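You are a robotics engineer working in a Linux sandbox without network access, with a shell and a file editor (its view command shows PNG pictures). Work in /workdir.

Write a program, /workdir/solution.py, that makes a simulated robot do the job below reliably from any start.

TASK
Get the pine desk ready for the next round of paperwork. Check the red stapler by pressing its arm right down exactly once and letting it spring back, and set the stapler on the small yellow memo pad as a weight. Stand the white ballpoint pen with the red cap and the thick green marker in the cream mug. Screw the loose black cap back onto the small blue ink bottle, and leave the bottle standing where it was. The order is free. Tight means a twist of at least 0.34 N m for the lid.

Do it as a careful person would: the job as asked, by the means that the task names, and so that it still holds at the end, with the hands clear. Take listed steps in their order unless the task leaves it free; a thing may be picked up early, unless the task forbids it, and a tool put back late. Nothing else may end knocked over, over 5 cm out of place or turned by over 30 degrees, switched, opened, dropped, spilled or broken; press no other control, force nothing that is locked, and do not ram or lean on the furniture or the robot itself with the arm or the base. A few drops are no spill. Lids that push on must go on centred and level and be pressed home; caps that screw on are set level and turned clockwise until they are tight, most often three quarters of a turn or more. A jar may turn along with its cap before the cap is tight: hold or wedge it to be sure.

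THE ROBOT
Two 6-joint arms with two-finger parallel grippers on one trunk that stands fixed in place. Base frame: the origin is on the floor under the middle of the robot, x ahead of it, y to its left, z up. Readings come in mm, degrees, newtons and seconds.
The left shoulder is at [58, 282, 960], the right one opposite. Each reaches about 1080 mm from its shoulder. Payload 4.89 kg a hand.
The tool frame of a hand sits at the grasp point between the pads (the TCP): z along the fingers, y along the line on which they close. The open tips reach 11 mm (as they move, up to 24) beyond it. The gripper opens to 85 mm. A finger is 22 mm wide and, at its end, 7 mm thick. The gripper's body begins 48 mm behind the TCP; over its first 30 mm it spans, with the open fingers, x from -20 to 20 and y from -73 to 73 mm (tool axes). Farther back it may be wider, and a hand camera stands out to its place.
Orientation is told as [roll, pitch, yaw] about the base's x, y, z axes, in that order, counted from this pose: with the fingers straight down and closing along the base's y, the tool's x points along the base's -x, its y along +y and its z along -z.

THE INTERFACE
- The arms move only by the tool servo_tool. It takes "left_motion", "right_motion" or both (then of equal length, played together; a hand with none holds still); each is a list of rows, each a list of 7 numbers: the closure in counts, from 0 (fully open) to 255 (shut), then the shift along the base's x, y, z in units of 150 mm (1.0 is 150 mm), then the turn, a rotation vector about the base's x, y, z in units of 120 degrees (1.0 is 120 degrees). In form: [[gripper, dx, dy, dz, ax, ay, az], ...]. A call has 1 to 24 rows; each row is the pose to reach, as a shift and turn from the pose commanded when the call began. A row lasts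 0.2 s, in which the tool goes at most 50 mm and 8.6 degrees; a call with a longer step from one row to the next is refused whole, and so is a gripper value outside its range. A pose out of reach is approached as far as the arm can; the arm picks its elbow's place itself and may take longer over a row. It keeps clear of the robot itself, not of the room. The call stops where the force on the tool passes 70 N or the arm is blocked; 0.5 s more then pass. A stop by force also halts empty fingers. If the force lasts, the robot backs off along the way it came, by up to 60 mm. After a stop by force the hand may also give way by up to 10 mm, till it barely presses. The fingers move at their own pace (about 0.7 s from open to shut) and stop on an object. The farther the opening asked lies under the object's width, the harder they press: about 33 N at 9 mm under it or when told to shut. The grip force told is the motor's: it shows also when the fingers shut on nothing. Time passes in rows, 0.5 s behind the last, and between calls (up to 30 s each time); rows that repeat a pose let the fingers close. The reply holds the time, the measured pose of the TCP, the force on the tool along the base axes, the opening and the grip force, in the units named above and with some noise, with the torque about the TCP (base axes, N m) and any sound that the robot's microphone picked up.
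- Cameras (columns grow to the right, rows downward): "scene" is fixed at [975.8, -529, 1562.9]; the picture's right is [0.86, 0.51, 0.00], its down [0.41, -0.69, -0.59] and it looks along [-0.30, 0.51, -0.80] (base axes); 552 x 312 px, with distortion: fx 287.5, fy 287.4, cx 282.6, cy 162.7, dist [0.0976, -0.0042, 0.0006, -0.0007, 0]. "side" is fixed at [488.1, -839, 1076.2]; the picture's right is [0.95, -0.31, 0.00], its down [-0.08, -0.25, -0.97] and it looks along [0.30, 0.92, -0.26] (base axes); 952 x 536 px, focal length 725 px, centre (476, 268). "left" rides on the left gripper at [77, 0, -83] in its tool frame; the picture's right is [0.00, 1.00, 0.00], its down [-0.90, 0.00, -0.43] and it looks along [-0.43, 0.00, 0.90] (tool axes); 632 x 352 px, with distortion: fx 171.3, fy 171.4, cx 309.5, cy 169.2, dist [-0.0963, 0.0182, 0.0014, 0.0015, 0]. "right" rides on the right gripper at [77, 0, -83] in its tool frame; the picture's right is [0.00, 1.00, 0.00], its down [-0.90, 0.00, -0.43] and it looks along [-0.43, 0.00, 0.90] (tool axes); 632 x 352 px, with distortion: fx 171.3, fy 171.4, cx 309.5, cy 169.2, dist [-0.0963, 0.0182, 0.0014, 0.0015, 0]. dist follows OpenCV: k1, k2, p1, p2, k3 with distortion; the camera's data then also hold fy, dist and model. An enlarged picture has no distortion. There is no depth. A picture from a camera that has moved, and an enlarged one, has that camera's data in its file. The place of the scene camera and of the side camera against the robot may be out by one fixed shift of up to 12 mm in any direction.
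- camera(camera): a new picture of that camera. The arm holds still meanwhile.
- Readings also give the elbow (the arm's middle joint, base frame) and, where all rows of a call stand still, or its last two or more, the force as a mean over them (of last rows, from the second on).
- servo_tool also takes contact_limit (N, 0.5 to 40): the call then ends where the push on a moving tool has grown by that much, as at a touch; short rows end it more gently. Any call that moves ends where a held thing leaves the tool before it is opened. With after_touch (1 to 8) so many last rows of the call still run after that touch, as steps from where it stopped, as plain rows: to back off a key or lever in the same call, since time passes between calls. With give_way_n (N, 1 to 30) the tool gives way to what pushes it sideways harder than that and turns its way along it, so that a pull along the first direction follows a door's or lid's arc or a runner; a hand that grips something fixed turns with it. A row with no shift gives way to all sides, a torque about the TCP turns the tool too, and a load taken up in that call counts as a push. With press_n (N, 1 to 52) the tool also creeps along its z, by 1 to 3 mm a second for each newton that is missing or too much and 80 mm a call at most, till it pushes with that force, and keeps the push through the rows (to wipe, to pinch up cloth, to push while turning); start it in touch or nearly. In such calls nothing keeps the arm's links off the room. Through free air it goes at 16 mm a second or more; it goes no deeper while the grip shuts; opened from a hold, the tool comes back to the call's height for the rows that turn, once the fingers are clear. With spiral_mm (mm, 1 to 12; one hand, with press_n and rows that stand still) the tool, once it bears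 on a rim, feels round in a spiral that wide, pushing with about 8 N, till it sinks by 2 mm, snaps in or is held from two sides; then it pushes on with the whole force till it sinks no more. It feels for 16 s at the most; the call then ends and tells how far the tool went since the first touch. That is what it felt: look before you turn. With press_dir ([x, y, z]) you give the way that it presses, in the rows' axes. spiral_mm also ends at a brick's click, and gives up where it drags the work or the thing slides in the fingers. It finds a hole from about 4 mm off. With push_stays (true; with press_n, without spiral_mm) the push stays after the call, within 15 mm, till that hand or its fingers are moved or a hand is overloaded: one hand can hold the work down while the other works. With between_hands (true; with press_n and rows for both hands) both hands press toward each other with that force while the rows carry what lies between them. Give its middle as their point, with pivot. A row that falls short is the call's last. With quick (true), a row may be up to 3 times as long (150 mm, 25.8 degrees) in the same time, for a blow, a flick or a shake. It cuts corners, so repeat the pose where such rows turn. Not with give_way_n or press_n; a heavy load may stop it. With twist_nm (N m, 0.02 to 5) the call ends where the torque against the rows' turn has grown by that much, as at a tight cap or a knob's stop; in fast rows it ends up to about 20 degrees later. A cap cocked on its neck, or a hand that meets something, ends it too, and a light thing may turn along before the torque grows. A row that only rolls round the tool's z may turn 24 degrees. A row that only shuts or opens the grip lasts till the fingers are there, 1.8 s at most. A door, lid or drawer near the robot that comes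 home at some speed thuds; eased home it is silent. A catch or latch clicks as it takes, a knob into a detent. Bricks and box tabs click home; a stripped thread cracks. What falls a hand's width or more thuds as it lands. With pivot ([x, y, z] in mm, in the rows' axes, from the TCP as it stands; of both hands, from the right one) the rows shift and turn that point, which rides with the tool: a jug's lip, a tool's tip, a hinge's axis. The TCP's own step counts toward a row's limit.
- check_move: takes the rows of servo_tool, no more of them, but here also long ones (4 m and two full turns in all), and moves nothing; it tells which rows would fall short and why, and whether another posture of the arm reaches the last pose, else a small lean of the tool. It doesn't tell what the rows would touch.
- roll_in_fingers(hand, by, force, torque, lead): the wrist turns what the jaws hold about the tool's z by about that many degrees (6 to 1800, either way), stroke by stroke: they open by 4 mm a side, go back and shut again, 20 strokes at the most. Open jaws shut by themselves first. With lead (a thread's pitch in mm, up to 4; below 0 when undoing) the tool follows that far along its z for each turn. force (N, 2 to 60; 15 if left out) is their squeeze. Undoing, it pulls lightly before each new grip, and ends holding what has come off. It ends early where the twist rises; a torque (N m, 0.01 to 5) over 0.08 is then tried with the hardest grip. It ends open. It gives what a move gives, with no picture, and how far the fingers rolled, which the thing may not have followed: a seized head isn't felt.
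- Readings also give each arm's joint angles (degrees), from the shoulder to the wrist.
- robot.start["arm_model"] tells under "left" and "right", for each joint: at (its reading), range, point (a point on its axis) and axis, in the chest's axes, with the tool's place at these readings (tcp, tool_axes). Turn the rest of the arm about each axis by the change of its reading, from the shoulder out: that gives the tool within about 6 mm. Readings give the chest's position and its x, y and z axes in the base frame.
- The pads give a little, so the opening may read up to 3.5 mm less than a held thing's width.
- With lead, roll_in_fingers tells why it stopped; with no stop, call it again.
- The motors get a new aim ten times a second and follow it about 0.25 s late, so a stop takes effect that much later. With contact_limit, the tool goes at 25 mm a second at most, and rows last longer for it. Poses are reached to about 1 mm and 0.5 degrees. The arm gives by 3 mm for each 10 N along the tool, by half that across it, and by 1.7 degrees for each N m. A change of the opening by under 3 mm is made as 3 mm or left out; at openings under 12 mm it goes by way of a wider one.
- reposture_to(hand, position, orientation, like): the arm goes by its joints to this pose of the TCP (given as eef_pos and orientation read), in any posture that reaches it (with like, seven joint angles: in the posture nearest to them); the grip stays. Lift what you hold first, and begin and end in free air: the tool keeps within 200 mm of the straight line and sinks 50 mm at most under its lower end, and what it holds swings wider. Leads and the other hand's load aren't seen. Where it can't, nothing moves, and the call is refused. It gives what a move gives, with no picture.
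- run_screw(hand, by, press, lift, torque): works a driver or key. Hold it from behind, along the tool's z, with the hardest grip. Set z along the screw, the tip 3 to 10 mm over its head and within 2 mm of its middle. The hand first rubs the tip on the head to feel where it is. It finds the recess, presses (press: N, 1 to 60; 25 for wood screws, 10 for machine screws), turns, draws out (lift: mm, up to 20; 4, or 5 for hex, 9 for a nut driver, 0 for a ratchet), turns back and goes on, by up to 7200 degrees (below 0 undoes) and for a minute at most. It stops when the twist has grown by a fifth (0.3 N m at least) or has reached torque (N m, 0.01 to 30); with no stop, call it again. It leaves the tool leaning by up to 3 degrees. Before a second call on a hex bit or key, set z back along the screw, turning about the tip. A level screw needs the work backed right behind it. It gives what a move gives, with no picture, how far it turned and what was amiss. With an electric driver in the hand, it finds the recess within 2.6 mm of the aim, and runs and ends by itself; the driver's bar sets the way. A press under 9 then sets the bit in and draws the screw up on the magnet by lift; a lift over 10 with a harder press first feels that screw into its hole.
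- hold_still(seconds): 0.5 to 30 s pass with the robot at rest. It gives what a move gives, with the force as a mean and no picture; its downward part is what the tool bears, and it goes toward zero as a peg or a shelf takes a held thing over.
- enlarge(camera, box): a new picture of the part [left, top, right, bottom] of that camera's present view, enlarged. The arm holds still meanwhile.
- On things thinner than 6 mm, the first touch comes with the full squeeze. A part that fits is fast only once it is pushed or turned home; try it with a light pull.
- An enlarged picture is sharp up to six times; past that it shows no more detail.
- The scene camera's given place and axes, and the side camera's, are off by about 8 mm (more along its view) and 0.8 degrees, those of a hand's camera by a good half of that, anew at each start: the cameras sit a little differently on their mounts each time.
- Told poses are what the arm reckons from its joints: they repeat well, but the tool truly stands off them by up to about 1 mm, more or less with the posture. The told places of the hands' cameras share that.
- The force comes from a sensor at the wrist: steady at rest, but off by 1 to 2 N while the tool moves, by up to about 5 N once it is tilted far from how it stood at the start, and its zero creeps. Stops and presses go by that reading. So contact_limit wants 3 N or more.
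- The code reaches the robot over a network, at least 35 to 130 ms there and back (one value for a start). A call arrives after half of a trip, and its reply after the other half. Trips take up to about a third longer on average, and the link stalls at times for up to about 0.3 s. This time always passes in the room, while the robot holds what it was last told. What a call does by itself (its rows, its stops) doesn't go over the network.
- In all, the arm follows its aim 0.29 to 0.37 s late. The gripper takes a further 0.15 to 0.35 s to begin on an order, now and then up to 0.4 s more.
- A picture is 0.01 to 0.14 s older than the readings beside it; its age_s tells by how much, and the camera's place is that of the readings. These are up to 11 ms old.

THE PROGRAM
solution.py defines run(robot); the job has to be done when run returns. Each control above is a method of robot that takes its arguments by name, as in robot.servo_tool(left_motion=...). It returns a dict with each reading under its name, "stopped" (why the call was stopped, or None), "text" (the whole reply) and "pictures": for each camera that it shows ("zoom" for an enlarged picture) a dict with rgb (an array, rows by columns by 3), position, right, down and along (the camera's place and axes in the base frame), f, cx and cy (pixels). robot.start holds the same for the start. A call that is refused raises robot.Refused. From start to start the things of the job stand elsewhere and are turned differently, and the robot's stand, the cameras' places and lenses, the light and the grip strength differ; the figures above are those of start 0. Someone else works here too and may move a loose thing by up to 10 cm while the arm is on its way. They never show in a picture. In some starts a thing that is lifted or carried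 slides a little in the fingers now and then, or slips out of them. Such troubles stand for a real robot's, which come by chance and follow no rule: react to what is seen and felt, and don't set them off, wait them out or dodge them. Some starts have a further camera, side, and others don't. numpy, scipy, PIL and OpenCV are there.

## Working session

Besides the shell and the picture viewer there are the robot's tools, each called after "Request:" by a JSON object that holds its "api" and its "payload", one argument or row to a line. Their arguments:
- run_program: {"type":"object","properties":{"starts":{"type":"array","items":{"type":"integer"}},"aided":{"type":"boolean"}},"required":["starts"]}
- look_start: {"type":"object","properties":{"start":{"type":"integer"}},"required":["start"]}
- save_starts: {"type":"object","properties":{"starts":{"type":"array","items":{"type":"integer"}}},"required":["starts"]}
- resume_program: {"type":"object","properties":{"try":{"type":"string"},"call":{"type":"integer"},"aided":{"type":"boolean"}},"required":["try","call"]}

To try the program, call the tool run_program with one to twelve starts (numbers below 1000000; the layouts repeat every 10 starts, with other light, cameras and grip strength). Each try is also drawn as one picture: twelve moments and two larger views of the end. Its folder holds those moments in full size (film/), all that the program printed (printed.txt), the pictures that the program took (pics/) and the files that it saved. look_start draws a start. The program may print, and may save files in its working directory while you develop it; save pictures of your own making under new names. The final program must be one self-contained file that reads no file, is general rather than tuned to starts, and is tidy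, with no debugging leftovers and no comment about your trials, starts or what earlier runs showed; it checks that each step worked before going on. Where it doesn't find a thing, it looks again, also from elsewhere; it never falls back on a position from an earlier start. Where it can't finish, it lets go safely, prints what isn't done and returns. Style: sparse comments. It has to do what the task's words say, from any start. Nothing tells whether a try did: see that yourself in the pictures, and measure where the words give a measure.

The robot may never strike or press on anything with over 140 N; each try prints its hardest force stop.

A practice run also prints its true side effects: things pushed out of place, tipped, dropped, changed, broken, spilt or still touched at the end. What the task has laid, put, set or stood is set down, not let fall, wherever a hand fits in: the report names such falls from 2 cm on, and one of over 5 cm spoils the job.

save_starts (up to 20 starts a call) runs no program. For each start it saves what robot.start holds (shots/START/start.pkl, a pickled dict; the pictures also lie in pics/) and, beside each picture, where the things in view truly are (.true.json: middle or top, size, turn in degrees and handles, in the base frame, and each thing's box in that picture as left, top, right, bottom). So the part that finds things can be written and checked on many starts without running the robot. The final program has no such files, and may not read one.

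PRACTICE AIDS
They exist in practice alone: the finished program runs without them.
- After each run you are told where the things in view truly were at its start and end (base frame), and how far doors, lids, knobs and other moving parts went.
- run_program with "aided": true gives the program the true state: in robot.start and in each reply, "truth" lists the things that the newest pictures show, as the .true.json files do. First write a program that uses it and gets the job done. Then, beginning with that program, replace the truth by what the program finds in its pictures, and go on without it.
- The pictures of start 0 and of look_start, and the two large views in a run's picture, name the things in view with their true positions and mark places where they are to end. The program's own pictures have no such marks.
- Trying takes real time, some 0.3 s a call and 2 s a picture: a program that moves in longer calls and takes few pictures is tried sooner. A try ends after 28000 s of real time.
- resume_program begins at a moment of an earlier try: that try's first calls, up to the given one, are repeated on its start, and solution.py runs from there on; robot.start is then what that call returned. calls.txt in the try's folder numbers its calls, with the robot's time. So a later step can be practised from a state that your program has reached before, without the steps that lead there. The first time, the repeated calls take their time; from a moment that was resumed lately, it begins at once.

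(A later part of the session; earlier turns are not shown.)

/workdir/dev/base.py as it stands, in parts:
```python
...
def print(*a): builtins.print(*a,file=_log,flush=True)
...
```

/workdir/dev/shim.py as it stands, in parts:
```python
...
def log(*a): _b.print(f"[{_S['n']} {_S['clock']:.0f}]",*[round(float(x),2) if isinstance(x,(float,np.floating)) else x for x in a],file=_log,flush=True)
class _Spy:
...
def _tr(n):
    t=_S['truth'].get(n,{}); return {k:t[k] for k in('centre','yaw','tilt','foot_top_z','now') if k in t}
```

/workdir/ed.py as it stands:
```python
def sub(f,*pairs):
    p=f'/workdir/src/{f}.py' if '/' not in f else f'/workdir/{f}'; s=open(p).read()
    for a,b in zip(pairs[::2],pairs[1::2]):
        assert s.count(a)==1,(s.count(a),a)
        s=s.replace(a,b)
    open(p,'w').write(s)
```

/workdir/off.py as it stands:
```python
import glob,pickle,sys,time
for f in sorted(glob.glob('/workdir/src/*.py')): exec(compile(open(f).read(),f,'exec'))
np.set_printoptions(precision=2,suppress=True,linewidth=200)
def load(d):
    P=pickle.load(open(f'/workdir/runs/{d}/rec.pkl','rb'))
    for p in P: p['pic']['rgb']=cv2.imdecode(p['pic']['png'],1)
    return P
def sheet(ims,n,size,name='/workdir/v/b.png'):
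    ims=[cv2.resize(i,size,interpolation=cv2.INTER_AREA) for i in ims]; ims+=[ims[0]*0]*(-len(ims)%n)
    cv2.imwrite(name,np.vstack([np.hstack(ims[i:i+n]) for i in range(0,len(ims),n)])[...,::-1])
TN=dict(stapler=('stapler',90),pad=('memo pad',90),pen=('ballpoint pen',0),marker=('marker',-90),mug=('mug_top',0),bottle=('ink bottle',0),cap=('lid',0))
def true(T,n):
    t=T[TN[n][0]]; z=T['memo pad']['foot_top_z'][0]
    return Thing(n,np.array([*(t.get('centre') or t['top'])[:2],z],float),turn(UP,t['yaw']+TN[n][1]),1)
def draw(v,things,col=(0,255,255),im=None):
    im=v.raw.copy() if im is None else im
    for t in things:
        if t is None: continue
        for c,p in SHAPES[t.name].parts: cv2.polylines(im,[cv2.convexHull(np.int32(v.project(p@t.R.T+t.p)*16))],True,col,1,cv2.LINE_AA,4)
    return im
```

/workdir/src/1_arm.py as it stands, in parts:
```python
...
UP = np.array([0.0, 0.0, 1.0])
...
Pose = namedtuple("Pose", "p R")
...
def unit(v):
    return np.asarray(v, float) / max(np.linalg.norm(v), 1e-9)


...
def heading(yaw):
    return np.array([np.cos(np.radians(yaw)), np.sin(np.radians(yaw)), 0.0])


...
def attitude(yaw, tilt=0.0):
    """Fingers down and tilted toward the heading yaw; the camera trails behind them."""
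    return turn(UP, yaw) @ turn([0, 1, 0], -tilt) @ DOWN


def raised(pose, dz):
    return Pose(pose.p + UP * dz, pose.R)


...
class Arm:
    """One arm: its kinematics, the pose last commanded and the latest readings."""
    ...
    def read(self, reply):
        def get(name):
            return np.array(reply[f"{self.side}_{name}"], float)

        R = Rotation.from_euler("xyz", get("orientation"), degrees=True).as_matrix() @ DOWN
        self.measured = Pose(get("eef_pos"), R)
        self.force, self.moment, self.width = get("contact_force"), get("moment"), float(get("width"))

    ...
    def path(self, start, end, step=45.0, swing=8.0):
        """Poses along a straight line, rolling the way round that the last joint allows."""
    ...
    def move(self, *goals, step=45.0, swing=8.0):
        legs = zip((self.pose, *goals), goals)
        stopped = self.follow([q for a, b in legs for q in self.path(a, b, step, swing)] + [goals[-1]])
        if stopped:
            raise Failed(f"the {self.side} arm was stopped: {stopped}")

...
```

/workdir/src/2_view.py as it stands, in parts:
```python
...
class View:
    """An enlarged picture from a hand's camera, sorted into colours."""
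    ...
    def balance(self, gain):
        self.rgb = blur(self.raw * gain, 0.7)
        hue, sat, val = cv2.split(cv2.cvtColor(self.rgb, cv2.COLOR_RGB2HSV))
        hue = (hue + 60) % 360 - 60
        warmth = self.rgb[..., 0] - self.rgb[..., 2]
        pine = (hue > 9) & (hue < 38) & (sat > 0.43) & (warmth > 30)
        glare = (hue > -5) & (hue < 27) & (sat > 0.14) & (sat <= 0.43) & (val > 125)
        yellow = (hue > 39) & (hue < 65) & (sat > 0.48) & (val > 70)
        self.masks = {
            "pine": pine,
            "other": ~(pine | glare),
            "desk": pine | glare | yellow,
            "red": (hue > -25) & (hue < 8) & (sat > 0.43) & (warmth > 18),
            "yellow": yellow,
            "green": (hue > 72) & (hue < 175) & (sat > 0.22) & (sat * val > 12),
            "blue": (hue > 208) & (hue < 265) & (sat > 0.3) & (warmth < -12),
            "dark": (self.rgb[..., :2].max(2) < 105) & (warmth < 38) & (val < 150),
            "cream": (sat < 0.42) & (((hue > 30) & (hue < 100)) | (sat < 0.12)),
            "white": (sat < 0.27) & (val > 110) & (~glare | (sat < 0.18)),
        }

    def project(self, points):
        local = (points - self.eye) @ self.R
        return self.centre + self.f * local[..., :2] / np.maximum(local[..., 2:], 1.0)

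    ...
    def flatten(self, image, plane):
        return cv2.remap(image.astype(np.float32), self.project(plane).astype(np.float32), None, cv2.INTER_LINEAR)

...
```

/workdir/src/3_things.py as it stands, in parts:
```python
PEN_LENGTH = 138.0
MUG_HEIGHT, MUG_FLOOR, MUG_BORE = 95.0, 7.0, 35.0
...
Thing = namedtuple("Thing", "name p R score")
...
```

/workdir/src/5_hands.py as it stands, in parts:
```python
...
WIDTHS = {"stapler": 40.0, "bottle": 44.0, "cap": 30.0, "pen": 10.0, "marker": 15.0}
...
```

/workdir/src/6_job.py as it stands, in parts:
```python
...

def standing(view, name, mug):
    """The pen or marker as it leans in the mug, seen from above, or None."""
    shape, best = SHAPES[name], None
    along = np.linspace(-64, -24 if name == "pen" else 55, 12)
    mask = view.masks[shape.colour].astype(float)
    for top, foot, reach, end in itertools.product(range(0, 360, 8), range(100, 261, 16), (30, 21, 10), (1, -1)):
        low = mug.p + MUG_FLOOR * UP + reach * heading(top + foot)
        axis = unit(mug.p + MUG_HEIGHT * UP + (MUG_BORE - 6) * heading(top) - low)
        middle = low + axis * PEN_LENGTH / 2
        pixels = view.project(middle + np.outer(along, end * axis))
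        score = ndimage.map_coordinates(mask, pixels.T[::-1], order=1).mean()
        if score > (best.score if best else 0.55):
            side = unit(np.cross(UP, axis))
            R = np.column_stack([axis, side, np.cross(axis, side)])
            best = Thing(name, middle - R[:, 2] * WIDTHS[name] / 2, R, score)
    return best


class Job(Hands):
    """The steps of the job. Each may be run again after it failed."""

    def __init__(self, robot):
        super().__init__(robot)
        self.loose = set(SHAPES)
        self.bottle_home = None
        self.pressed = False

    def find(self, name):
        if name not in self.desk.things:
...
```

```bash
cd /workdir && for i in 3 2 1; do ./lg $i | grep -v -E "press|mounts|route"; done
```

```text
/workdir/runs/011_start0
[25 48] touch [795.1 149.3 811.5] 747.8 vision 748.63 [748, 756]
[25 48] stock [stapler [ 0.3 0.7 -0.2] 0 s0.96, pad [ 0.3 -0.4 -0.2] 0 s0.88, pen [ 0.4 2.7 -0.2] 0 s0.87, marker [ 0.9 0.7 -0.2] -0 s0.95, mug [ 0.9 1.4 -0.2] -1 s0.97, bottle [ 0.3 0.6 -0.2] 0 s0.96, cap [ 0.5 0.1 -0.2] 0 s0.93] cpu3.6
[27 59] inspect l [763 78 830] y-30 t-0 cap [-0.2 0.9 -0.2] 0 s0.91 cpu0.1
[30 64] shut cap l [743 99 772] y0 t-0 29.7 [ 0.2 -0.2 0.8] (32.8, 0)
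[33 69] inspect l [768 332 870] y60 t0 bottle [ 0.5 0.1 -0.2] 0 s0.96 cpu0.1
[36 74] seat [0. 0. 0.] True [0.2 0.1 0.4] [0.7 0.2 0.3] {c: [749, 312, 802], yaw: -32, tilt: 0, z: [796, 807]} {c: [749, 312, 774], yaw: -30, tilt: 0, z: [748, 801]}
[38 79] stroke 0.9 [ 0.3 -1.8 8.2] [-7. 9. 5.] {c: [749, 312, 800], yaw: -142, tilt: 0, z: [795, 806]} {c: [749, 312, 774], yaw: -33, tilt: 0, z: [748, 801]}
[42 87] shut cap l [749 312 820] y60 t0 29.7 [ 0.4 -0.3 -0.3] (32.8, 0.1)
[44 92] stroke 2.2 [-1.6 0.3 8.6] [-8. 6. 6.] {c: [749, 312, 799], yaw: 108, tilt: 0, z: [794, 805]} {c: [749, 312, 774], yaw: -34, tilt: 0, z: [748, 801]}
[51 105] inspect r [746 297 875] y80 t45 bottle [-0.8 2. -0.2] 0 s0.93 cpu0.1
[54 112] shut bottle r [746 299 775] y80 t45 43.8 [-1.1 -1.3 1.5] (0, 32.7)
[58 121] shut cap l [744 325 814] y-70 t35 29.7 [ 1.4 -0.2 2.6] (32.3, 32.1)
[59 122] wring 10 0.02 -0.12 [3.5 0.8 0.9] {c: [748, 312, 799], yaw: 98, tilt: 0, z: [794, 805]} {c: [748, 312, 774], yaw: -34, tilt: 0, z: [748, 801]}
[60 124] wring 20 -0.02 -0.12 [4.6 1.3 0.9] {c: [748, 312, 799], yaw: 88, tilt: 0, z: [793, 805]} {c: [748, 312, 774], yaw: -33, tilt: 0, z: [748, 801]}
[61 125] wring 30 0.16 -0.12 [5. 2.9 0.6] {c: [748, 311, 799], yaw: 78, tilt: 0, z: [793, 805]} {c: [748, 311, 774], yaw: -34, tilt: 0, z: [748, 801]}
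[62 127] wring 37.47 0.31 -0.12 [6.6 2.2 1.2] {c: [748, 312, 799], yaw: 71, tilt: 0, z: [793, 804]} {c: [748, 312, 774], yaw: -34, tilt: 0, z: [748, 801]}
[63 128] wring 41.72 0.52 -0.12 [5.8 2.4 0.2] {c: [748, 312, 799], yaw: 67, tilt: 0, z: [793, 805]} {c: [748, 312, 774], yaw: -34, tilt: 0, z: [748, 801]}
[63 128] wrung {c: [748, 312, 799], yaw: 67, tilt: 0, z: [793, 805]} {c: [748, 312, 774], yaw: -34, tilt: 0, z: [748, 801]}
[70 143] inspect l [824 302 950] y-9 t-0 bottle [-1.1 -0. -0.2] 0 s0.98 cpu0.1
[73 149] inspect r [ 907 -133 878] y-2 t-0 stapler [ 0.3 0.9 -0.2] 1 s0.94 cpu0.2
[90 175] inspect l [887 26 905] y-1 t8 stapler [-1. 0.2 -0.2] -0 s0.91 cpu0.2
[93 182] shut stapler l [845 -35 773] y-2 t8 39.9 [ 0. -0.2 0.4] (33.1, 23.2)
[96 187] inspect l [735 97 895] y-92 t8 pad [ 0.8 1.4 -0.2] 0 s0.88 cpu0.2
[100 195] set down [875 139 781] y-92 t8
[102 196] inspect l [875 99 913] y-92 t8 stapler [-0.5 0.5 7.9] -0 s0.98 cpu0.1
[105 203] inspect r [ 871 -367 865] y6 t-15 marker [-0.4 0.6 -0.2] -0 s0.96 cpu0.1
[108 208] shut marker r [ 829 -367 774] y6 t-15 16.4 [ 0.1 -0.4 0.8] (0.1, 33.1)
[111 214] inspect r [ 676 -152 983] y0 t53 mug [ 0.9 1.4 -0.2] -3 s0.91 cpu0.3
[113 222] insert False [ 0. 1. -0.4] [-1.1 0.6 1.8] {c: [815, -231, 869], yaw: 90, tilt: 68, z: [802, 935]}
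[117 228] standing (array([ 811.5, -231.2, 817. ]), array([ 32.8, -10.5, 93.9]), np.float64(1)) {c: [798, -232, 820], yaw: 38, tilt: 71, z: [753, 887]}
[119 231] inspect r [738 -44 860] y88 t-15 pen [-0.6 1. -0.2] 0 s0.84 cpu0.1
[122 236] shut pen r [737 -85 774] y89 t-15 10.5 [-0.4 0.5 0.7] (0, 32.8)
[125 242] inspect r [ 707 -341 985] y90 t53 mug [ 0.8 2.1 -0.2] 144 s0.86 cpu0.3
[127 250] insert True [-0.3 1.3 2.8] [-1.1 -1.8 1.5] {c: [766, -220, 820], yaw: 90, tilt: 158, z: [755, 886]}
[131 256] standing None {c: [778, -221, 815], yaw: 112, tilt: 146, z: [754, 876]}
[131 256] FAILED the pen is not in the mug
[160 299] stock [pad [ 0.8 1.4 -0.2] 0 s0.88, stapler [-0.5 0.5 7.9] -0 s0.98, marker [12.5 -1.2 69. ] 44 s1.00, bottle [ 0.1 1. -0.2] 0 s0.96, mug [-0.1 0.7 -0.2] 0 s0.89] cpu2.3
[160 299] FAILED the pen is nowhere to be seen
[189 343] stock [pad [ 0.8 1.4 -0.2] 0 s0.88, stapler [-0.5 0.5 7.9] -0 s0.98, marker [12.5 -1.2 69. ] 44 s1.00, bottle [ 0.5 0.9 -0.2] 0 s0.94, mug [ 0.2 0.5 -0.2] -0 s0.88] cpu2
[189 343] FAILED the pen is nowhere to be seen
[218 388] stock [pad [ 0.8 1.4 -0.2] 0 s0.88, stapler [-0.5 0.5 7.9] -0 s0.98, marker [12.5 -1.2 69. ] 44 s1.00, bottle [-0.7 -0.4 -0.2] 0 s0.97, mug [ 0.4 -0.2 -0.2] 1 s0.90] cpu2.1
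[218 388] FAILED the pen is nowhere to be seen
[226 401] END 
 lid {c: [749, 312, 799], yaw: 68, tilt: 0, z: [793, 804]} 
 ink bottle {c: [749, 312, 774], yaw: -34, tilt: 0, z: [748, 801]} 
 stapler {c: [875, 134, 773], yaw: 179, tilt: 0, z: [756, 790]} 
 memo pad {c: [874, 134, 752], yaw: -92, tilt: 0, z: [748, 756]} 
 marker {c: [799, -230, 820], yaw: 28, tilt: 74, z: [753, 887]} 
 ballpoint pen {c: [778, -221, 815], yaw: 112, tilt: 146, z: [754, 876]} 
 mug {c: [782, -251, 795], yaw: -92, tilt: 0, z: [748, 843]}
the pen is not in the mug
the pen is nowhere to be seen
the pen is nowhere to be seen
the pen is nowhere to be seen
Not done: the pen is not in the mug
/workdir/runs/011_start1
[25 45] touch [795.2 149.1 820.4] 756.7 vision 754.62 [756, 764]
[25 45] stock [stapler [-0.5 0.1 0.7] -0 s0.95, pad [-0.5 -2. 0.7] 0 s0.87, pen [-0.1 2.4 0.7] 0 s0.89, marker [0.1 1.5 0.7] 0 s0.95, mug [0.8 0.6 0.7] -0 s0.97, bottle [ 0.7 -0.4 0.7] 0 s0.93, cap [-0.4 0.8 0.7] 0 s0.91] cpu3.8
[27 56] inspect l [788 10 838] y-30 t-0 cap [-0.4 0.8 0.7] 0 s0.91 cpu0.1
[30 61] shut cap l [768 30 781] y-30 t-0 29.6 [-0.1 -0.2 0.3] (31, 0.1)
[33 68] inspect l [936 321 849] y50 t0 bottle [-1.1 -1.2 0.7] 0 s0.96 cpu0.3
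[39 78] seat [0. 0. 0.] True [-0.2 0.6 0.6] [-0.2 0.1 0.9] {c: [934, 262, 810], yaw: -37, tilt: 0, z: [805, 816]} {c: [934, 262, 783], yaw: -4, tilt: 0, z: [756, 809]}
[41 83] stroke 1.1 [-0.4 -1.9 7.7] [-6. -5. 5.] {c: [935, 260, 809], yaw: -147, tilt: 0, z: [804, 815]} {c: [935, 260, 783], yaw: -20, tilt: 0, z: [756, 809]}
[45 91] shut cap l [934 261 830] y30 t-0 29.6 [ 0.1 -0.7 -0.1] (31.2, 0.1)
[47 96] stroke 2.2 [-2.3 0.3 6.6] [ 1. -10. 3.] {c: [934, 261, 808], yaw: 103, tilt: 1, z: [803, 814]} {c: [934, 261, 783], yaw: -26, tilt: 1, z: [756, 810]}
[53 105] inspect l [926 261 889] y0 t36 bottle [-0.3 0.3 0.7] 0 s0.87 cpu0.3
[56 112] shut bottle l [925 261 786] y0 t36 43.7 [-0.1 -0.8 0.4] (30.4, 0.1)
[61 120] set down [812 260 785] y-60 t36
[64 128] inspect r [814 238 884] y80 t45 bottle [-0.4 0.4 0.8] 0 s0.96 cpu0.1
[67 134] shut bottle r [814 237 784] y80 t45 42.4 [ 3.5 -3.4 -0.4] (0.1, 30.8)
[71 142] shut cap l [812 264 823] y-70 t35 29.6 [1.8 0.9 0.5] (31, 30.7)
[72 144] wring 10 0.02 0 [1.9 0.3 0.1] {c: [816, 252, 808], yaw: 33, tilt: 0, z: [802, 814]} {c: [816, 252, 783], yaw: -86, tilt: 0, z: [756, 809]}
[73 145] wring 20 0.03 0 [ 1.6 0. -0.5] {c: [816, 252, 808], yaw: 23, tilt: 0, z: [802, 814]} {c: [817, 252, 783], yaw: -86, tilt: 0, z: [756, 809]}
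[74 147] wring 30 -0 0 [ 3.2 0. -0.5] {c: [816, 252, 808], yaw: 13, tilt: 0, z: [802, 813]} {c: [816, 252, 783], yaw: -86, tilt: 0, z: [756, 809]}
[75 148] wring 40 -0.01 0 [ 3. 0.2 -0.3] {c: [816, 252, 808], yaw: 3, tilt: 0, z: [802, 813]} {c: [816, 252, 783], yaw: -86, tilt: 0, z: [756, 809]}
[76 150] wring 50 0.16 0 [ 4.9 0.4 -0.8] {c: [816, 252, 808], yaw: -7, tilt: 0, z: [802, 813]} {c: [816, 252, 783], yaw: -86, tilt: 0, z: [756, 810]}
[77 151] wring 57.62 0.35 0 [ 4.2 0. -0.7] {c: [816, 253, 808], yaw: -14, tilt: 0, z: [802, 814]} {c: [816, 253, 783], yaw: -86, tilt: 0, z: [757, 810]}
[78 152] wring 60 0.39 0 [ 4.5 -0.3 -0.2] {c: [816, 253, 808], yaw: -16, tilt: 0, z: [802, 813]} {c: [816, 253, 783], yaw: -87, tilt: 0, z: [756, 810]}
[81 159] shut cap l [812 264 823] y-70 t35 29.6 [ 2. 1.1 -0.4] (31.1, 31)
[82 161] wring 10 0.68 -0.04 [ 2.4 -0.1 -0.2] {c: [817, 252, 807], yaw: -24, tilt: 0, z: [802, 813]} {c: [817, 252, 783], yaw: -87, tilt: 0, z: [756, 809]}
[82 161] wrung {c: [817, 252, 807], yaw: -24, tilt: 0, z: [802, 813]} {c: [817, 252, 783], yaw: -87, tilt: 0, z: [756, 809]}
[89 173] inspect l [857 252 856] y0 t-0 bottle [-1.3 0.3 0.8] 0 s0.98 cpu0.1
[92 180] shut bottle l [816 252 783] y0 t-0 43.7 [-0.2 -0.2 0.7] (30.7, 0.1)
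[97 191] set down [935 261 783] y-240 t-0
[99 196] inspect l [ 902 284 1019] y-10 t-0 bottle [-0.2 -0.6 1. ] 0 s0.96 cpu0.2
[102 202] inspect r [ 900 -168 916] y-7 t-0 stapler [0.2 0. 0.7] 0 s0.97 cpu0.2
[119 222] inspect r [ 873 -112 885] y-7 t24 stapler [ 0.2 -0.2 0.7] 0 s0.93 cpu0.2
[122 229] shut stapler r [ 853 -112 783] y-7 t24 39.7 [-1.4 0.7 -1.3] (0, 31.2)
[125 233] inspect r [760 62 905] y84 t24 pad [-0.4 -0.2 0.7] 0 s0.87 cpu0.2
[129 241] set down [900 44 791] y83 t24
[131 242] inspect r [872 40 923] y84 t24 stapler [-1.4 1.3 8.8] 1 s0.90 cpu0.1
[134 250] inspect r [ 754 -519 873] y-153 t-15 marker [-1.8 0.2 0.7] 0 s0.95 cpu0.1
[137 255] shut marker r [ 792 -520 783] y-153 t-15 16.4 [-0.2 -1. -0.5] (0, 30.6)
[140 261] inspect r [ 712 -187 993] y-15 t53 mug [-0.3 0.5 0.7] 0 s0.95 cpu0.3
[142 269] insert True [ 0.1 -0.6 3.1] [-2.1 1.7 -2.2] {c: [789, -307, 830], yaw: -105, tilt: 68, z: [763, 896]}
[146 274] standing (array([ 801.9, -319.5, 825.9]), array([33.4, -8.5, 93.9]), np.float64(1)) {c: [788, -309, 826], yaw: -110, tilt: 58, z: [763, 888]}
[148 277] inspect r [ 746 -113 868] y83 t-15 pen [-0.3 2.6 0.7] 0 s0.88 cpu0.1
[151 282] shut pen r [ 746 -153 783] y83 t-15 10.5 [-1.5 1. 0.7] (0.1, 30.6)
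[154 289] inspect r [ 701 -194 994] y-90 t53 mug [-0.8 0.7 0.7] 10 s0.85 cpu0.3
[156 297] insert True [ 0.1 -0.5 2.8] [-2.2 2.3 1.8] {c: [761, -315, 829], yaw: -90, tilt: 158, z: [763, 894]}
[160 304] standing None {c: [766, -317, 825], yaw: -86, tilt: 149, z: [763, 887]}
[160 304] FAILED the pen is not in the mug
[189 344] stock [pad [-0.4 -0.2 0.7] 0 s0.87, stapler [-1.4 1.3 8.8] 1 s0.90, marker [11.9 -6.5 69.9] 172 s1.00, mug [-0. 1.1 0.7] 1 s0.90, bottle [ 0.6 -0.3 0.7] -0 s0.94] cpu2.4
[189 344] FAILED the pen is nowhere to be seen
[218 386] stock [pad [-0.4 -0.2 0.7] 0 s0.87, stapler [-1.4 1.3 8.8] 1 s0.90, marker [11.9 -6.5 69.9] 172 s1.00, mug [-1.2 1. 0.7] 1 s0.90, bottle [0.8 0.6 0.7] -0 s0.96] cpu2.3
[218 386] FAILED the pen is nowhere to be seen
[247 428] stock [pad [-0.4 -0.2 0.7] 0 s0.87, stapler [-1.4 1.3 8.8] 1 s0.90, marker [11.9 -6.5 69.9] 172 s1.00, mug [-0.4 1. 0.7] 121 s0.90, bottle [ 0.2 -1. 0.7] -0 s0.95] cpu2.2
[247 428] FAILED the pen is nowhere to be seen
[255 440] END 
 lid {c: [934, 263, 807], yaw: 97, tilt: 0, z: [802, 813]} 
 ink bottle {c: [934, 263, 783], yaw: 34, tilt: 0, z: [756, 809]} 
 stapler {c: [902, 53, 781], yaw: -7, tilt: 0, z: [764, 798]} 
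 memo pad {c: [902, 53, 760], yaw: -97, tilt: 0, z: [756, 764]} 
 marker {c: [790, -313, 827], yaw: -96, tilt: 61, z: [763, 891]} 
 ballpoint pen {c: [766, -317, 825], yaw: -86, tilt: 149, z: [763, 887]} 
 mug {c: [777, -323, 804], yaw: -97, tilt: 0, z: [756, 851]}
the pen is not in the mug
the pen is nowhere to be seen
the pen is nowhere to be seen
the pen is nowhere to be seen
Not done: the pen is not in the mug
/workdir/runs/011_start2
[25 48] touch [794.6 170.3 808.6] 744.9 vision 745.15 [744, 752]
[25 48] stock [stapler [ 0.9 -0.3 0.9] -1 s0.93, pad [ 0.9 -0. 0.9] 0 s0.86, pen [0.6 3. 0.9] -1 s0.89, marker [ 1.6 -2. 0.9] -0 s0.90, mug [ 1. -1.3 0.9] -1 s0.98, bottle [-0.2 -0.5 0.9] 0 s0.93, cap [ 1.3 -0.2 0.9] 0 s0.91] cpu3.3
[27 58] inspect l [850 114 797] y0 t-0 cap [0.8 0.1 0.9] 0 s0.92 cpu0.1
[30 64] shut cap l [810 114 770] y0 t-0 29.6 [ 0.1 -0.4 0.6] (25.1, 0.1)
[33 71] inspect l [918 425 837] y80 t0 bottle [0.4 0.3 0.9] 0 s0.96 cpu0.2
[39 80] seat [0. 0. 0.] True [ 0.1 -0.2 0.6] [ 0. -0.2 1. ] {c: [899, 384, 799], yaw: -14, tilt: 0, z: [793, 804]} {c: [899, 384, 771], yaw: -133, tilt: 0, z: [744, 798]}
[41 85] stroke 1.5 [-0.9 -3.1 8.3] [0. 4. 4.] {c: [899, 384, 797], yaw: -123, tilt: 0, z: [792, 803]} {c: [899, 384, 771], yaw: -134, tilt: 0, z: [744, 798]}
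[45 94] shut cap l [899 386 818] y80 t0 29.6 [-0.7 -0.5 0.4] (24.9, 0.1)
[47 99] stroke 2.7 [-1.5 -1. 7.6] [12. 11. 3.] {c: [899, 385, 796], yaw: 127, tilt: 0, z: [791, 802]} {c: [899, 385, 771], yaw: -134, tilt: 0, z: [744, 798]}
[53 107] inspect l [939 385 844] y0 t-0 bottle [-0.1 -0.1 0.9] 0 s0.97 cpu0.1
[56 115] shut bottle l [899 385 772] y0 t-0 42.3 [-0.1 -1.1 0.5] (24.6, 0.1)
[61 124] set down [816 317 771] y-0 t-0
[64 132] inspect r [810 303 872] y65 t45 bottle [0.4 1.4 0.9] 0 s0.97 cpu0.1
[67 139] shut bottle r [810 304 772] y65 t45 42.8 [ 0.8 0.8 -1.1] (0, 24.6)
[71 148] shut cap l [815 330 811] y-85 t35 29.6 [-1.4 -0.9 1.6] (24.8, 24.5)
[72 150] wring 10 0.01 -0 [ 0.6 -1.1 0.6] {c: [816, 317, 796], yaw: 117, tilt: 0, z: [790, 802]} {c: [816, 317, 771], yaw: -135, tilt: 0, z: [744, 798]}
[73 152] wring 20 -0.05 -0 [ 0.5 -1.1 0.1] {c: [816, 317, 796], yaw: 106, tilt: 0, z: [790, 801]} {c: [816, 317, 771], yaw: -135, tilt: 0, z: [744, 798]}
[74 153] wring 30 0.15 -0 [ 0.8 -1.2 -0.3] {c: [816, 317, 796], yaw: 97, tilt: 0, z: [790, 801]} {c: [816, 317, 771], yaw: -135, tilt: 0, z: [744, 798]}
[75 155] wring 37.8 0.37 -0 [ 1.5 -1.1 -0.1] {c: [816, 318, 796], yaw: 89, tilt: 0, z: [790, 801]} {c: [816, 318, 771], yaw: -135, tilt: 0, z: [744, 798]}
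[76 156] wring 40.8 0.52 -0 [ 0.9 -0.9 0.2] {c: [816, 317, 796], yaw: 87, tilt: 0, z: [790, 801]} {c: [816, 317, 771], yaw: -136, tilt: 0, z: [744, 798]}
[76 156] wrung {c: [816, 317, 796], yaw: 87, tilt: 0, z: [790, 801]} {c: [816, 317, 771], yaw: -136, tilt: 0, z: [744, 798]}
[83 171] inspect l [856 318 844] y-0 t-0 bottle [0.4 0.2 0.9] 0 s0.97 cpu0.1
[86 179] shut bottle l [816 317 771] y-0 t-0 42.3 [-0.2 0. 1.3] (24.7, 0)
[91 188] set down [898 385 772] y0 t0
[93 190] inspect l [935 383 947] y-2 t-0 bottle [0.1 0.4 0.7] 0 s0.97 cpu0.1
[96 196] inspect r [907 -99 944] y-4 t8 stapler [2.1 0.1 0.9] -0 s0.94 cpu0.2
[116 227] inspect l [927 18 903] y-3 t16 stapler [-0.4 -0.4 0.9] -1 s0.90 cpu0.2
[119 234] shut stapler l [906 -22 771] y-4 t16 40 [ 1.1 -1.1 0.5] (25.2, 20.1)
[122 239] inspect l [819 241 893] y57 t16 pad [0.7 0.3 0.9] -1 s0.88 cpu0.2
[126 247] set down [938 142 779] y56 t16
[128 249] inspect l [938 182 911] y56 t16 stapler [0.4 0.6 9.2] 1 s0.97 cpu0.2
[128 249] FAILED found no way to see the marker
[136 262] FAILED found no way to see the marker
[144 274] FAILED found no way to see the marker
[152 284] FAILED found no way to see the marker
[162 299] inspect r [799 -28 857] y86 t-15 pen [0.2 1.1 0.9] -1 s0.86 cpu0.2
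[165 304] shut pen r [799 -70 771] y86 t-15 10.4 [-0.1 -0.5 0.5] (0.1, 24.6)
[168 309] inspect r [ 731 -140 981] y0 t53 mug [ 1.2 -0.1 0.9] -4 s0.90 cpu0.3
[170 318] insert True [ 1. -0.3 2.2] [ 1.6 -0.1 -0.3] {c: [852, -220, 817], yaw: 7, tilt: 158, z: [751, 883]}
[174 323] standing None {c: [849, -217, 811], yaw: 1, tilt: 145, z: [751, 870]}
[174 323] FAILED the pen is not in the mug
[203 367] stock [pad [-0.3 0.3 0.9] -1 s0.88, stapler [0.4 0.6 9.2] 1 s0.97, mug [ 0.9 -2. 0.9] -1 s0.97, marker [ 1.7 -2.2 0.9] 0 s0.88, bottle [2.2 5.8 0.9] 0 s0.96] cpu2.3
[203 367] FAILED the pen is nowhere to be seen
[232 412] stock [pad [-0.3 0.3 0.9] -1 s0.88, stapler [0.4 0.6 9.2] 1 s0.97, mug [1.2 2.4 0.9] -2 s0.95, marker [ 0.5 -2.5 0.9] -1 s0.85, bottle [2.1 5.1 0.9] 0 s0.96] cpu2.3
[232 412] FAILED the pen is nowhere to be seen
[261 458] stock [pad [-0.3 0.3 0.9] -1 s0.88, stapler [0.4 0.6 9.2] 1 s0.97, mug [ 0.9 -1.3 0.9] -1 s0.96, marker [ 1.4 -1.7 0.9] -0 s0.91, bottle [0.3 1. 0.9] 0 s0.94] cpu2.4
[261 458] FAILED the pen is nowhere to be seen
[269 472] END 
 lid {c: [897, 384, 796], yaw: 88, tilt: 0, z: [790, 801]} 
 ink bottle {c: [897, 384, 771], yaw: -135, tilt: 0, z: [744, 797]} 
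 stapler {c: [941, 146, 769], yaw: -34, tilt: 0, z: [752, 786]} 
 memo pad {c: [942, 146, 748], yaw: -93, tilt: 0, z: [744, 752]} 
 marker {c: [817, -610, 752], yaw: 70, tilt: 0, z: [744, 759]} 
 ballpoint pen {c: [849, -217, 811], yaw: 1, tilt: 145, z: [751, 870]} 
 mug {c: [839, -236, 792], yaw: -93, tilt: 0, z: [744, 839]}
the pen is nowhere to be seen
the pen is nowhere to be seen
the pen is nowhere to be seen
Not done: the marker is not in the mug
Not done: the pen is not in the mug
```

```bash
cd /workdir && cat > t6.py <<'E'
from off import *
ims=[]
for a in sys.argv[1:]:
    d,_,ns=a.partition(':'); ns=[int(x) for x in ns.split(',') if x]
    for p in load(d):
        if p['n'] in ns or not ns and p['tag']=='close':
            v=View(p['pic'],p['mount'],p['gain']); im=v.raw.copy()
            cv2.putText(im,d[9:]+':'+str(p['n']),(5,30),0,1,(0,255,255),2); ims.append(im)
n=3 if len(ims)<10 else 5
sheet(ims,n,(480,267) if n==3 else (300,167))
E
python3 t6.py 011_start0:111,117,131 011_start1:140,146,160 011_start0:125 011_start1:154 011_start2:174; ls runs/011_start0/film; sed -n 108,118p runs/011_start0/calls.txt
```

```text
00_0s.png
01_19s.png
02_59s.png
03_79s.png
04_105s.png
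05_125s.png
06_157s.png
07_187s.png
08_242s.png
09_285s.png
10_355s.png
11_401s.png
108 208.4 s servo_tool
109 209.8 s servo_tool
110 214.2 s servo_tool
111 214.3 s enlarge
112 216.9 s servo_tool
113 222.1 s servo_tool
114 223.5 s servo_tool
115 225.1 s servo_tool
116 227.5 s servo_tool
117 227.6 s enlarge
118 230.8 s servo_tool
```

View /workdir/v/b.png

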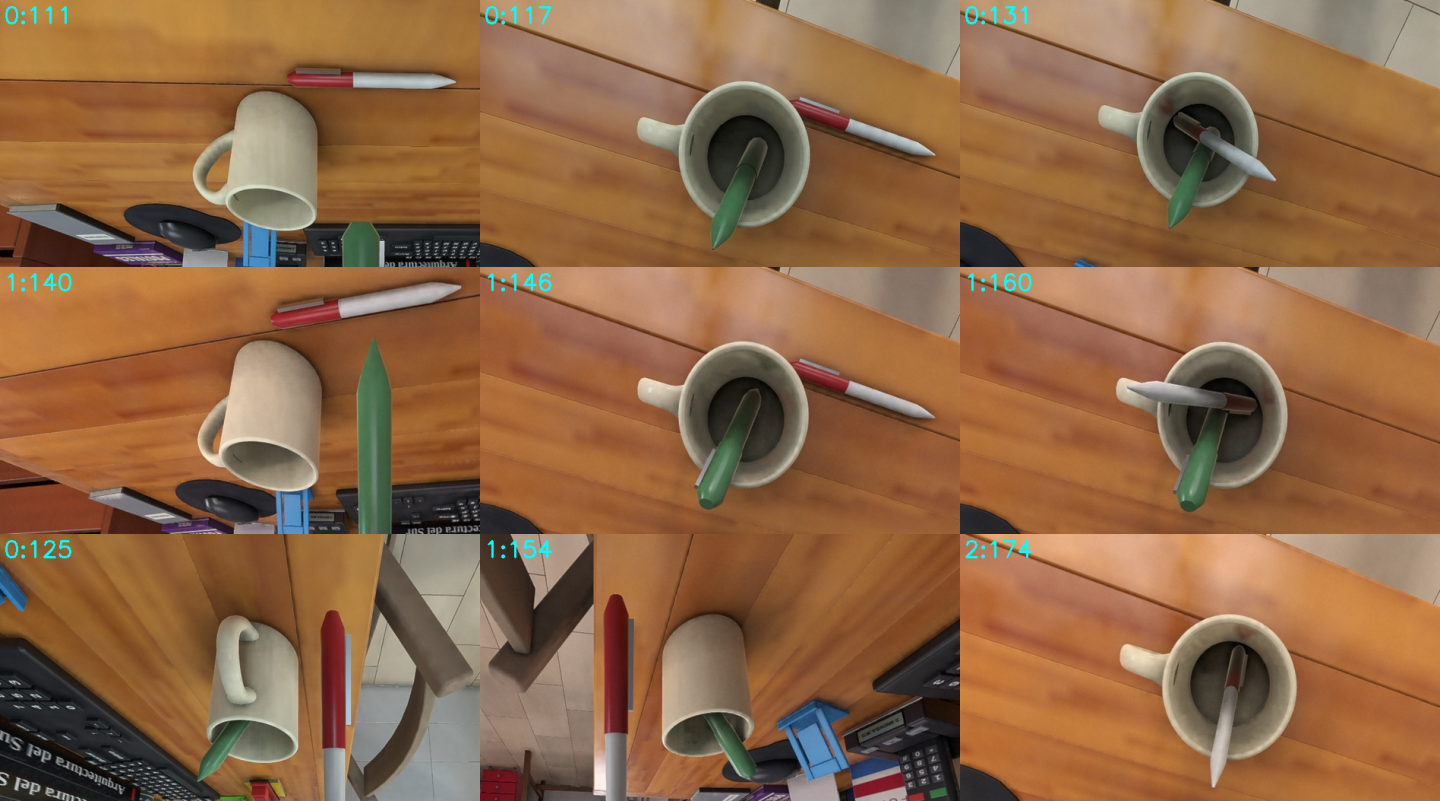

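```bash
cd /workdir && ./lg 3 | grep -E "^\[(10[5-9]|11[0-3]) "; python3 - <<'E'
from off import *
for p in load('011_start0'):
    if p['n'] in (105,111,117): print(p['n'],p['truth']['marker'],p['truth']['mug'])
E
cat > dev/e8.py <<'E'
def run(robot):
    robot=_Spy(robot)
    R=Arm(robot,'right'); R.opening=0
    log(R.pose.p,_tr('marker'))
    R.move(raised(R.pose,20),step=10); log(_tr('marker'))
    R.move(raised(R.pose,15),step=10); log(_tr('marker'))
    for q in R.path(R.pose,Pose(np.array([676,-152,983.]),attitude(0,53)),25):
        R.move(q); log(R.pose.p,R.force,R.width,(np.array(_tr('marker')['centre'])-R.pose.p)@R.pose.R)
E
./mk dev/e8.py
```

```text
[105 203] inspect r [ 871 -367 865] y6 t-15 marker [-0.4 0.6 -0.2] -0 s0.96 cpu0.1
[108 208] shut marker r [ 829 -367 774] y6 t-15 16.4 [ 0.1 -0.4 0.8] (0.1, 33.1)
[109 210] route r [ 829 -367 794] y6 t-15 [[ 829 -367 829] y6 t-15, [ 703 -276 915] y2 t23, [ 676 -152 983] y0 t53] cpu0.1
[111 214] inspect r [ 676 -152 983] y0 t53 mug [ 0.9 1.4 -0.2] -3 s0.91 cpu0.3
[113 222] insert False [ 0. 1. -0.4] [-1.1 0.6 1.8] {c: [815, -231, 869], yaw: 90, tilt: 68, z: [802, 935]}
105 {'name': 'marker', 'centre': [777.0, -373.0, 755.0], 'size': [17.0, 138.0, 14.0], 'yaw': 96.0, 'tilt': 0, 'foot_top_z': [748.0, 762.0]} {'name': 'mug', 'centre': [782.0, -251.0, 795.0], 'size': [116.0, 78.0, 95.0], 'yaw': -92.0, 'tilt': 0, 'foot_top_z': [748.0, 843.0], 'handles': [[781.0, -304.0, 803.0]]}
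111 {'name': 'marker', 'centre': [694.0, -151.0, 977.0], 'size': [17.0, 138.0, 14.0], 'yaw': 90.0, 'tilt': 68, 'foot_top_z': [910.0, 1044.0]} {'name': 'mug', 'centre': [782.0, -251.0, 795.0], 'size': [116.0, 78.0, 95.0], 'yaw': -92.0, 'tilt': 0, 'foot_top_z': [748.0, 843.0], 'handles': [[781.0, -304.0, 803.0]]}
117 {'name': 'marker', 'centre': [798.0, -232.0, 820.0], 'size': [17.0, 138.0, 14.0], 'yaw': 38.0, 'tilt': 71, 'foot_top_z': [753.0, 887.0]} {'name': 'mug', 'centre': [782.0, -251.0, 795.0], 'size': [116.0, 78.0, 95.0], 'yaw': -92.0, 'tilt': 0, 'foot_top_z': [748.0, 843.0], 'handles': [[781.0, -304.0, 803.0]]}
```

Request:
{"api": "resume_program", "payload": {
  "try": "011_start0",
  "call": 108,
  "aided": true
}}

```text
start 0: the program ran to its end; ended at 227 s after 15 calls; force stops 0; side effects: marker n6 is still touched; picture: runs/012_start0/film.png
truly, at the start (base frame, mm): stapler arm middle [843.0, -35.0, 784.0], turned to -0.0 degrees (shut 0.0, open 7.0); stapler middle [849.0, -35.0, 765.0], turned -92.0 degrees; memo pad middle [874.0, 134.0, 752.0], turned -92.0 degrees; ballpoint pen middle [736.0, -140.0, 752.0], turned 88.0 degrees; mug top [783.0, -233.0, 755.0], turned -92.0 degrees; marker middle [777.0, -373.0, 755.0], turned 96.0 degrees; ink bottle middle [748.0, 312.0, 774.0], turned -30.0 degrees; mug middle [782.0, -251.0, 795.0], turned -92.0 degrees; lid middle [743.0, 98.0, 753.0], turned -92.0 degrees; green phone stand back rest middle [981.0, 218.0, 798.0], turned to 27.0 degrees (shut 10.0, open 84.0); green phone stand middle [982.0, 218.0, 755.0], turned -92.0 degrees; tape dispenser middle [790.0, 601.0, 779.0], turned 178.0 degrees; blue phone stand back rest middle [975.0, -324.0, 798.0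], turned to 27.0 degrees (shut 10.0, open 84.0); tape roll middle [791.0, 638.0, 787.0], turned -92.0 degrees
truly, at the end (base frame, mm): stapler arm middle [875.0, 140.0, 792.0], turned to -0.0 degrees (shut 0.0, open 7.0); stapler middle [875.0, 134.0, 773.0], turned 179.0 degrees; memo pad middle [874.0, 134.0, 752.0], turned -92.0 degrees; ballpoint pen middle [736.0, -140.0, 752.0], turned 88.0 degrees; mug top [783.0, -233.0, 755.0], turned -92.0 degrees; marker middle [694.0, -152.0, 977.0], turned 89.0 degrees; ink bottle middle [749.0, 312.0, 774.0], turned -34.0 degrees; mug middle [782.0, -251.0, 795.0], turned -92.0 degrees; lid middle [749.0, 312.0, 799.0], turned 68.0 degrees; blue phone stand back rest middle [975.0, -324.0, 798.0], turned to 27.0 degrees (shut 10.0, open 84.0); keyboard right key middle [1013.0, -153.0, 768.0], slid to -0.0 (shut 0.0, open 3.0); keyboard number pad zero key middle [1012.0, -188.0, 768.0], slid to -0.0 (shut 0.0, open 3.0); keyboard down key middle [1014.0, -134.0, 768.0], slid to -0.0 (shut 0.0, open 3.0); keyboard left key middle [1014.0, -115.0, 768.0], slid to -0.0 (shut 0.0, open 3.0); blue phone stand middle [975.0, -324.0, 755.0], turned -107.0 degrees; keyboard number pad one key middle [1031.0, -188.0, 768.0], slid to -0.0 (shut 0.0, open 3.0)
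truly, parts that move: stapler arm turns from 0 (shut) to 7 (open) degrees: -0 at the start, -0 to 7.3 on the way, -0 at the end; green phone stand back rest turns from 10 (shut) to 84 (open) degrees: 27 at the start, 27 to 27 on the way, 27 at the end; blue phone stand back rest turns from 10 (shut) to 84 (open) degrees: 27 at the start, 27 to 27 on the way, 27 at the end; memo holder jaw turns from 0 (shut) to 25 (open) degrees: -0 at the start, -0 to -0 on the way, -0 at the end; answering machine page key slides from 0 (shut) to 2 (open) mm: -0 at the start, -0 to -0 on the way, -0 at the end; keyboard number pad zero key slides from 0 (shut) to 3 (open) mm: -0 at the start, -0 to -0 on the way, -0 at the end; keyboard number pad three key slides from 0 (shut) to 3 (open) mm: -0 at the start, -0 to -0 on the way, -0 at the end; keyboard number pad two key slides from 0 (shut) to 3 (open) mm: -0 at the start, -0 to -0 on the way, -0 at the end
```

```bash
cd /workdir && ./lg
```

```text
/workdir/runs/012_start0
[0 208] [ 829.2 -367. 774.2] {c: [831, -367, 755], yaw: 95, tilt: 0, z: [748, 762]}
[1 210] {c: [831, -367, 775], yaw: 96, tilt: 0, z: [767, 782]}
[2 211] {c: [831, -367, 790], yaw: 96, tilt: 0, z: [783, 797]}
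[3 212] [ 817.4 -350.5 822.6] [-0.5 -0.4 0.6] 16.4 [-6.7 0.2 17.7]
[4 214] [ 805.6 -333.9 835.9] [ 0. -0.6 0.6] 16.4 [-6.8 -0.3 18.5]
[5 215] [ 793.8 -317.4 849.3] [ 0.4 -0.1 0.4] 16.4 [-6.9 -0.8 18.4]
[6 216] [ 782.1 -300.8 862.7] [ 0. -0.5 0.4] 16.4 [-6. -0.3 18.4]
[7 217] [ 770.3 -284.3 876. ] [-0.2 0.4 -0.1] 16.4 [-6.4 -0.8 17.6]
[8 218] [ 758.5 -267.8 889.4] [-0.3 0.2 0.4] 16.4 [-6.7 -0.3 18. ]
[9 220] [ 746.7 -251.2 902.8] [0.1 0.4 0.9] 16.4 [-6.3 0.1 17.3]
[10 221] [ 734.9 -234.7 916.2] [-0.6 -0.1 0.7] 16.4 [-6.6 -0.4 18.1]
[11 222] [ 723.1 -218.2 929.5] [-0.6 0.5 1.2] 16.4 [-6.5 0.1 17.7]
[12 223] [ 711.4 -201.6 942.9] [-0.6 0.3 0.5] 16.4 [-6.4 -0.4 17.4]
[13 224] [ 699.6 -185.1 956.3] [-0.3 0.4 1. ] 16.4 [-6.6 -1. 18.6]
[14 226] [ 687.8 -168.5 969.6] [-0.5 0.4 1.2] 16.4 [-7.3 -0.5 17.9]
[15 227] [ 676. -152. 983.] [-0.8 -0.1 1.3] 16.4 [-6. -0. 18.]
```

```bash
cd /workdir
python3 - <<'E'
from ed import sub
s=open('/workdir/src/6_job.py').read()
old=s[s.index('def standing('):s.index('class Job(')]
sub('6_job',old,'''def standing(view, name, mug):
    """The pen or marker as it leans in the mug, found from above as a stripe from the floor over the rim; or None."""
    top, foot, reach = np.array(list(itertools.product(range(0, 360, 4), range(100, 261, 10), (31, 24, 16, 8)))).T
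    low = mug.p + MUG_FLOOR * UP + reach[:, None] * np.array([heading(yaw) for yaw in top + foot])
    axes = mug.p + MUG_HEIGHT * UP + (MUG_BORE - WIDTHS[name] / 2) * np.array([heading(yaw) for yaw in top]) - low
    axes /= np.linalg.norm(axes, axis=1, keepdims=True)
    sides = np.cross(view.eye - low, axes)
    sides /= np.linalg.norm(sides, axis=1, keepdims=True)
    line = low + np.linspace(20, PEN_LENGTH - 12, 16)[:, None, None] * axes

    def colour(offset):
        return view.flatten(np.log(view.rgb + 8), line + offset * sides)

    inner, outer = WIDTHS[name] / 5, WIDTHS[name] / 2 + 2.5
    contrast = np.minimum(*(np.linalg.norm(colour(way * inner) - colour(way * outer), axis=2) for way in (1, -1)))
    fitting = view.masks["green"] if name == "marker" else view.masks["pen"]
    scores = (np.minimum(contrast / 0.15, 1) * view.flatten(fitting, line)).mean(0)
    lengths = np.linalg.norm(view.project(line[-1]) - view.project(line[0]), axis=1)
    best = np.argmax((scores - 0.5) * lengths)
    side = unit(np.cross(UP, axes[best]))
    R = np.column_stack([axes[best], side, np.cross(axes[best], side)])
    leaning = Thing(name, low[best] + R @ [PEN_LENGTH / 2, 0, -WIDTHS[name] / 2], R, scores[best])
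    return leaning if leaning.score > STAND else None

STAND = 0.6


''')
sub('2_view','''            "white":''','''            "pen": ~pine & ((hue < 25) | (hue > 190) | (sat < 0.11)) & (~glare | (sat < 0.18)),
            "white":''')
E
cat > t7.py <<'E'
from off import *
import off
off.STAND=0
ims=[]
for a in sys.argv[1:]:
    d,_,ns=a.partition(':'); ns=[int(x) for x in ns.split(',') if x]
    for p in load(d):
        if p['n'] in ns:
            v=View(p['pic'],p['mount'],p['gain']); mug=true(p['truth'],'mug'); T=[]
            for n in('marker','pen'):
                t=standing(v,n,mug); T.append(t); tr=p['truth'][TN[n][0]]
                print(d,p['n'],n,'in' if tr['centre'][2]>mug.p[2]+40 else 'out',round(t.score,2),t.p+t.R[:,2]*WIDTHS[n]/2-tr['centre'])
            ims+=[draw(v,[t for t in T if t.score>.5])[60:,170:490],np.dstack([v.masks['pen'],v.masks['green'],v.masks['cream']])[60:,170:490].astype(np.uint8)*255]
sheet(ims,6,(240,218))
E
python3 t7.py 011_start0:117,131 011_start1:146,160 011_start2:174
```

```text
011_start0 117 marker in 1.0 [ 2.98 -0.26 -0.92]
011_start0 117 pen out 0.54 [  64.22 -104.05   66.95]
011_start0 131 marker in 1.0 [ 3.27 -2.52 -0.21]
011_start0 131 pen in 1.0 [ 1.57  1.59 -0.65]
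011_start1 146 marker in 0.97 [ 1.21 -0.33 -3.39]
011_start1 146 pen out 0.37 [  52.7  -111.19   65.21]
011_start1 160 marker in 1.0 [6.37 1.58 0.36]
011_start1 160 pen in 1.0 [-0.89 -4.02  0.4 ]Traceback (most recent call last):
  File "/workdir/t7.py", line 12, in <module>
    print(d,p['n'],n,'in' if tr['centre'][2]>mug.p[2]+40 else 'out',round(t.score,2),t.p+t.R[:,2]*WIDTHS[n]/2-tr['centre'])
                                                                          ^^^^^^^
AttributeError: 'NoneType' object has no attribute 'score'
```

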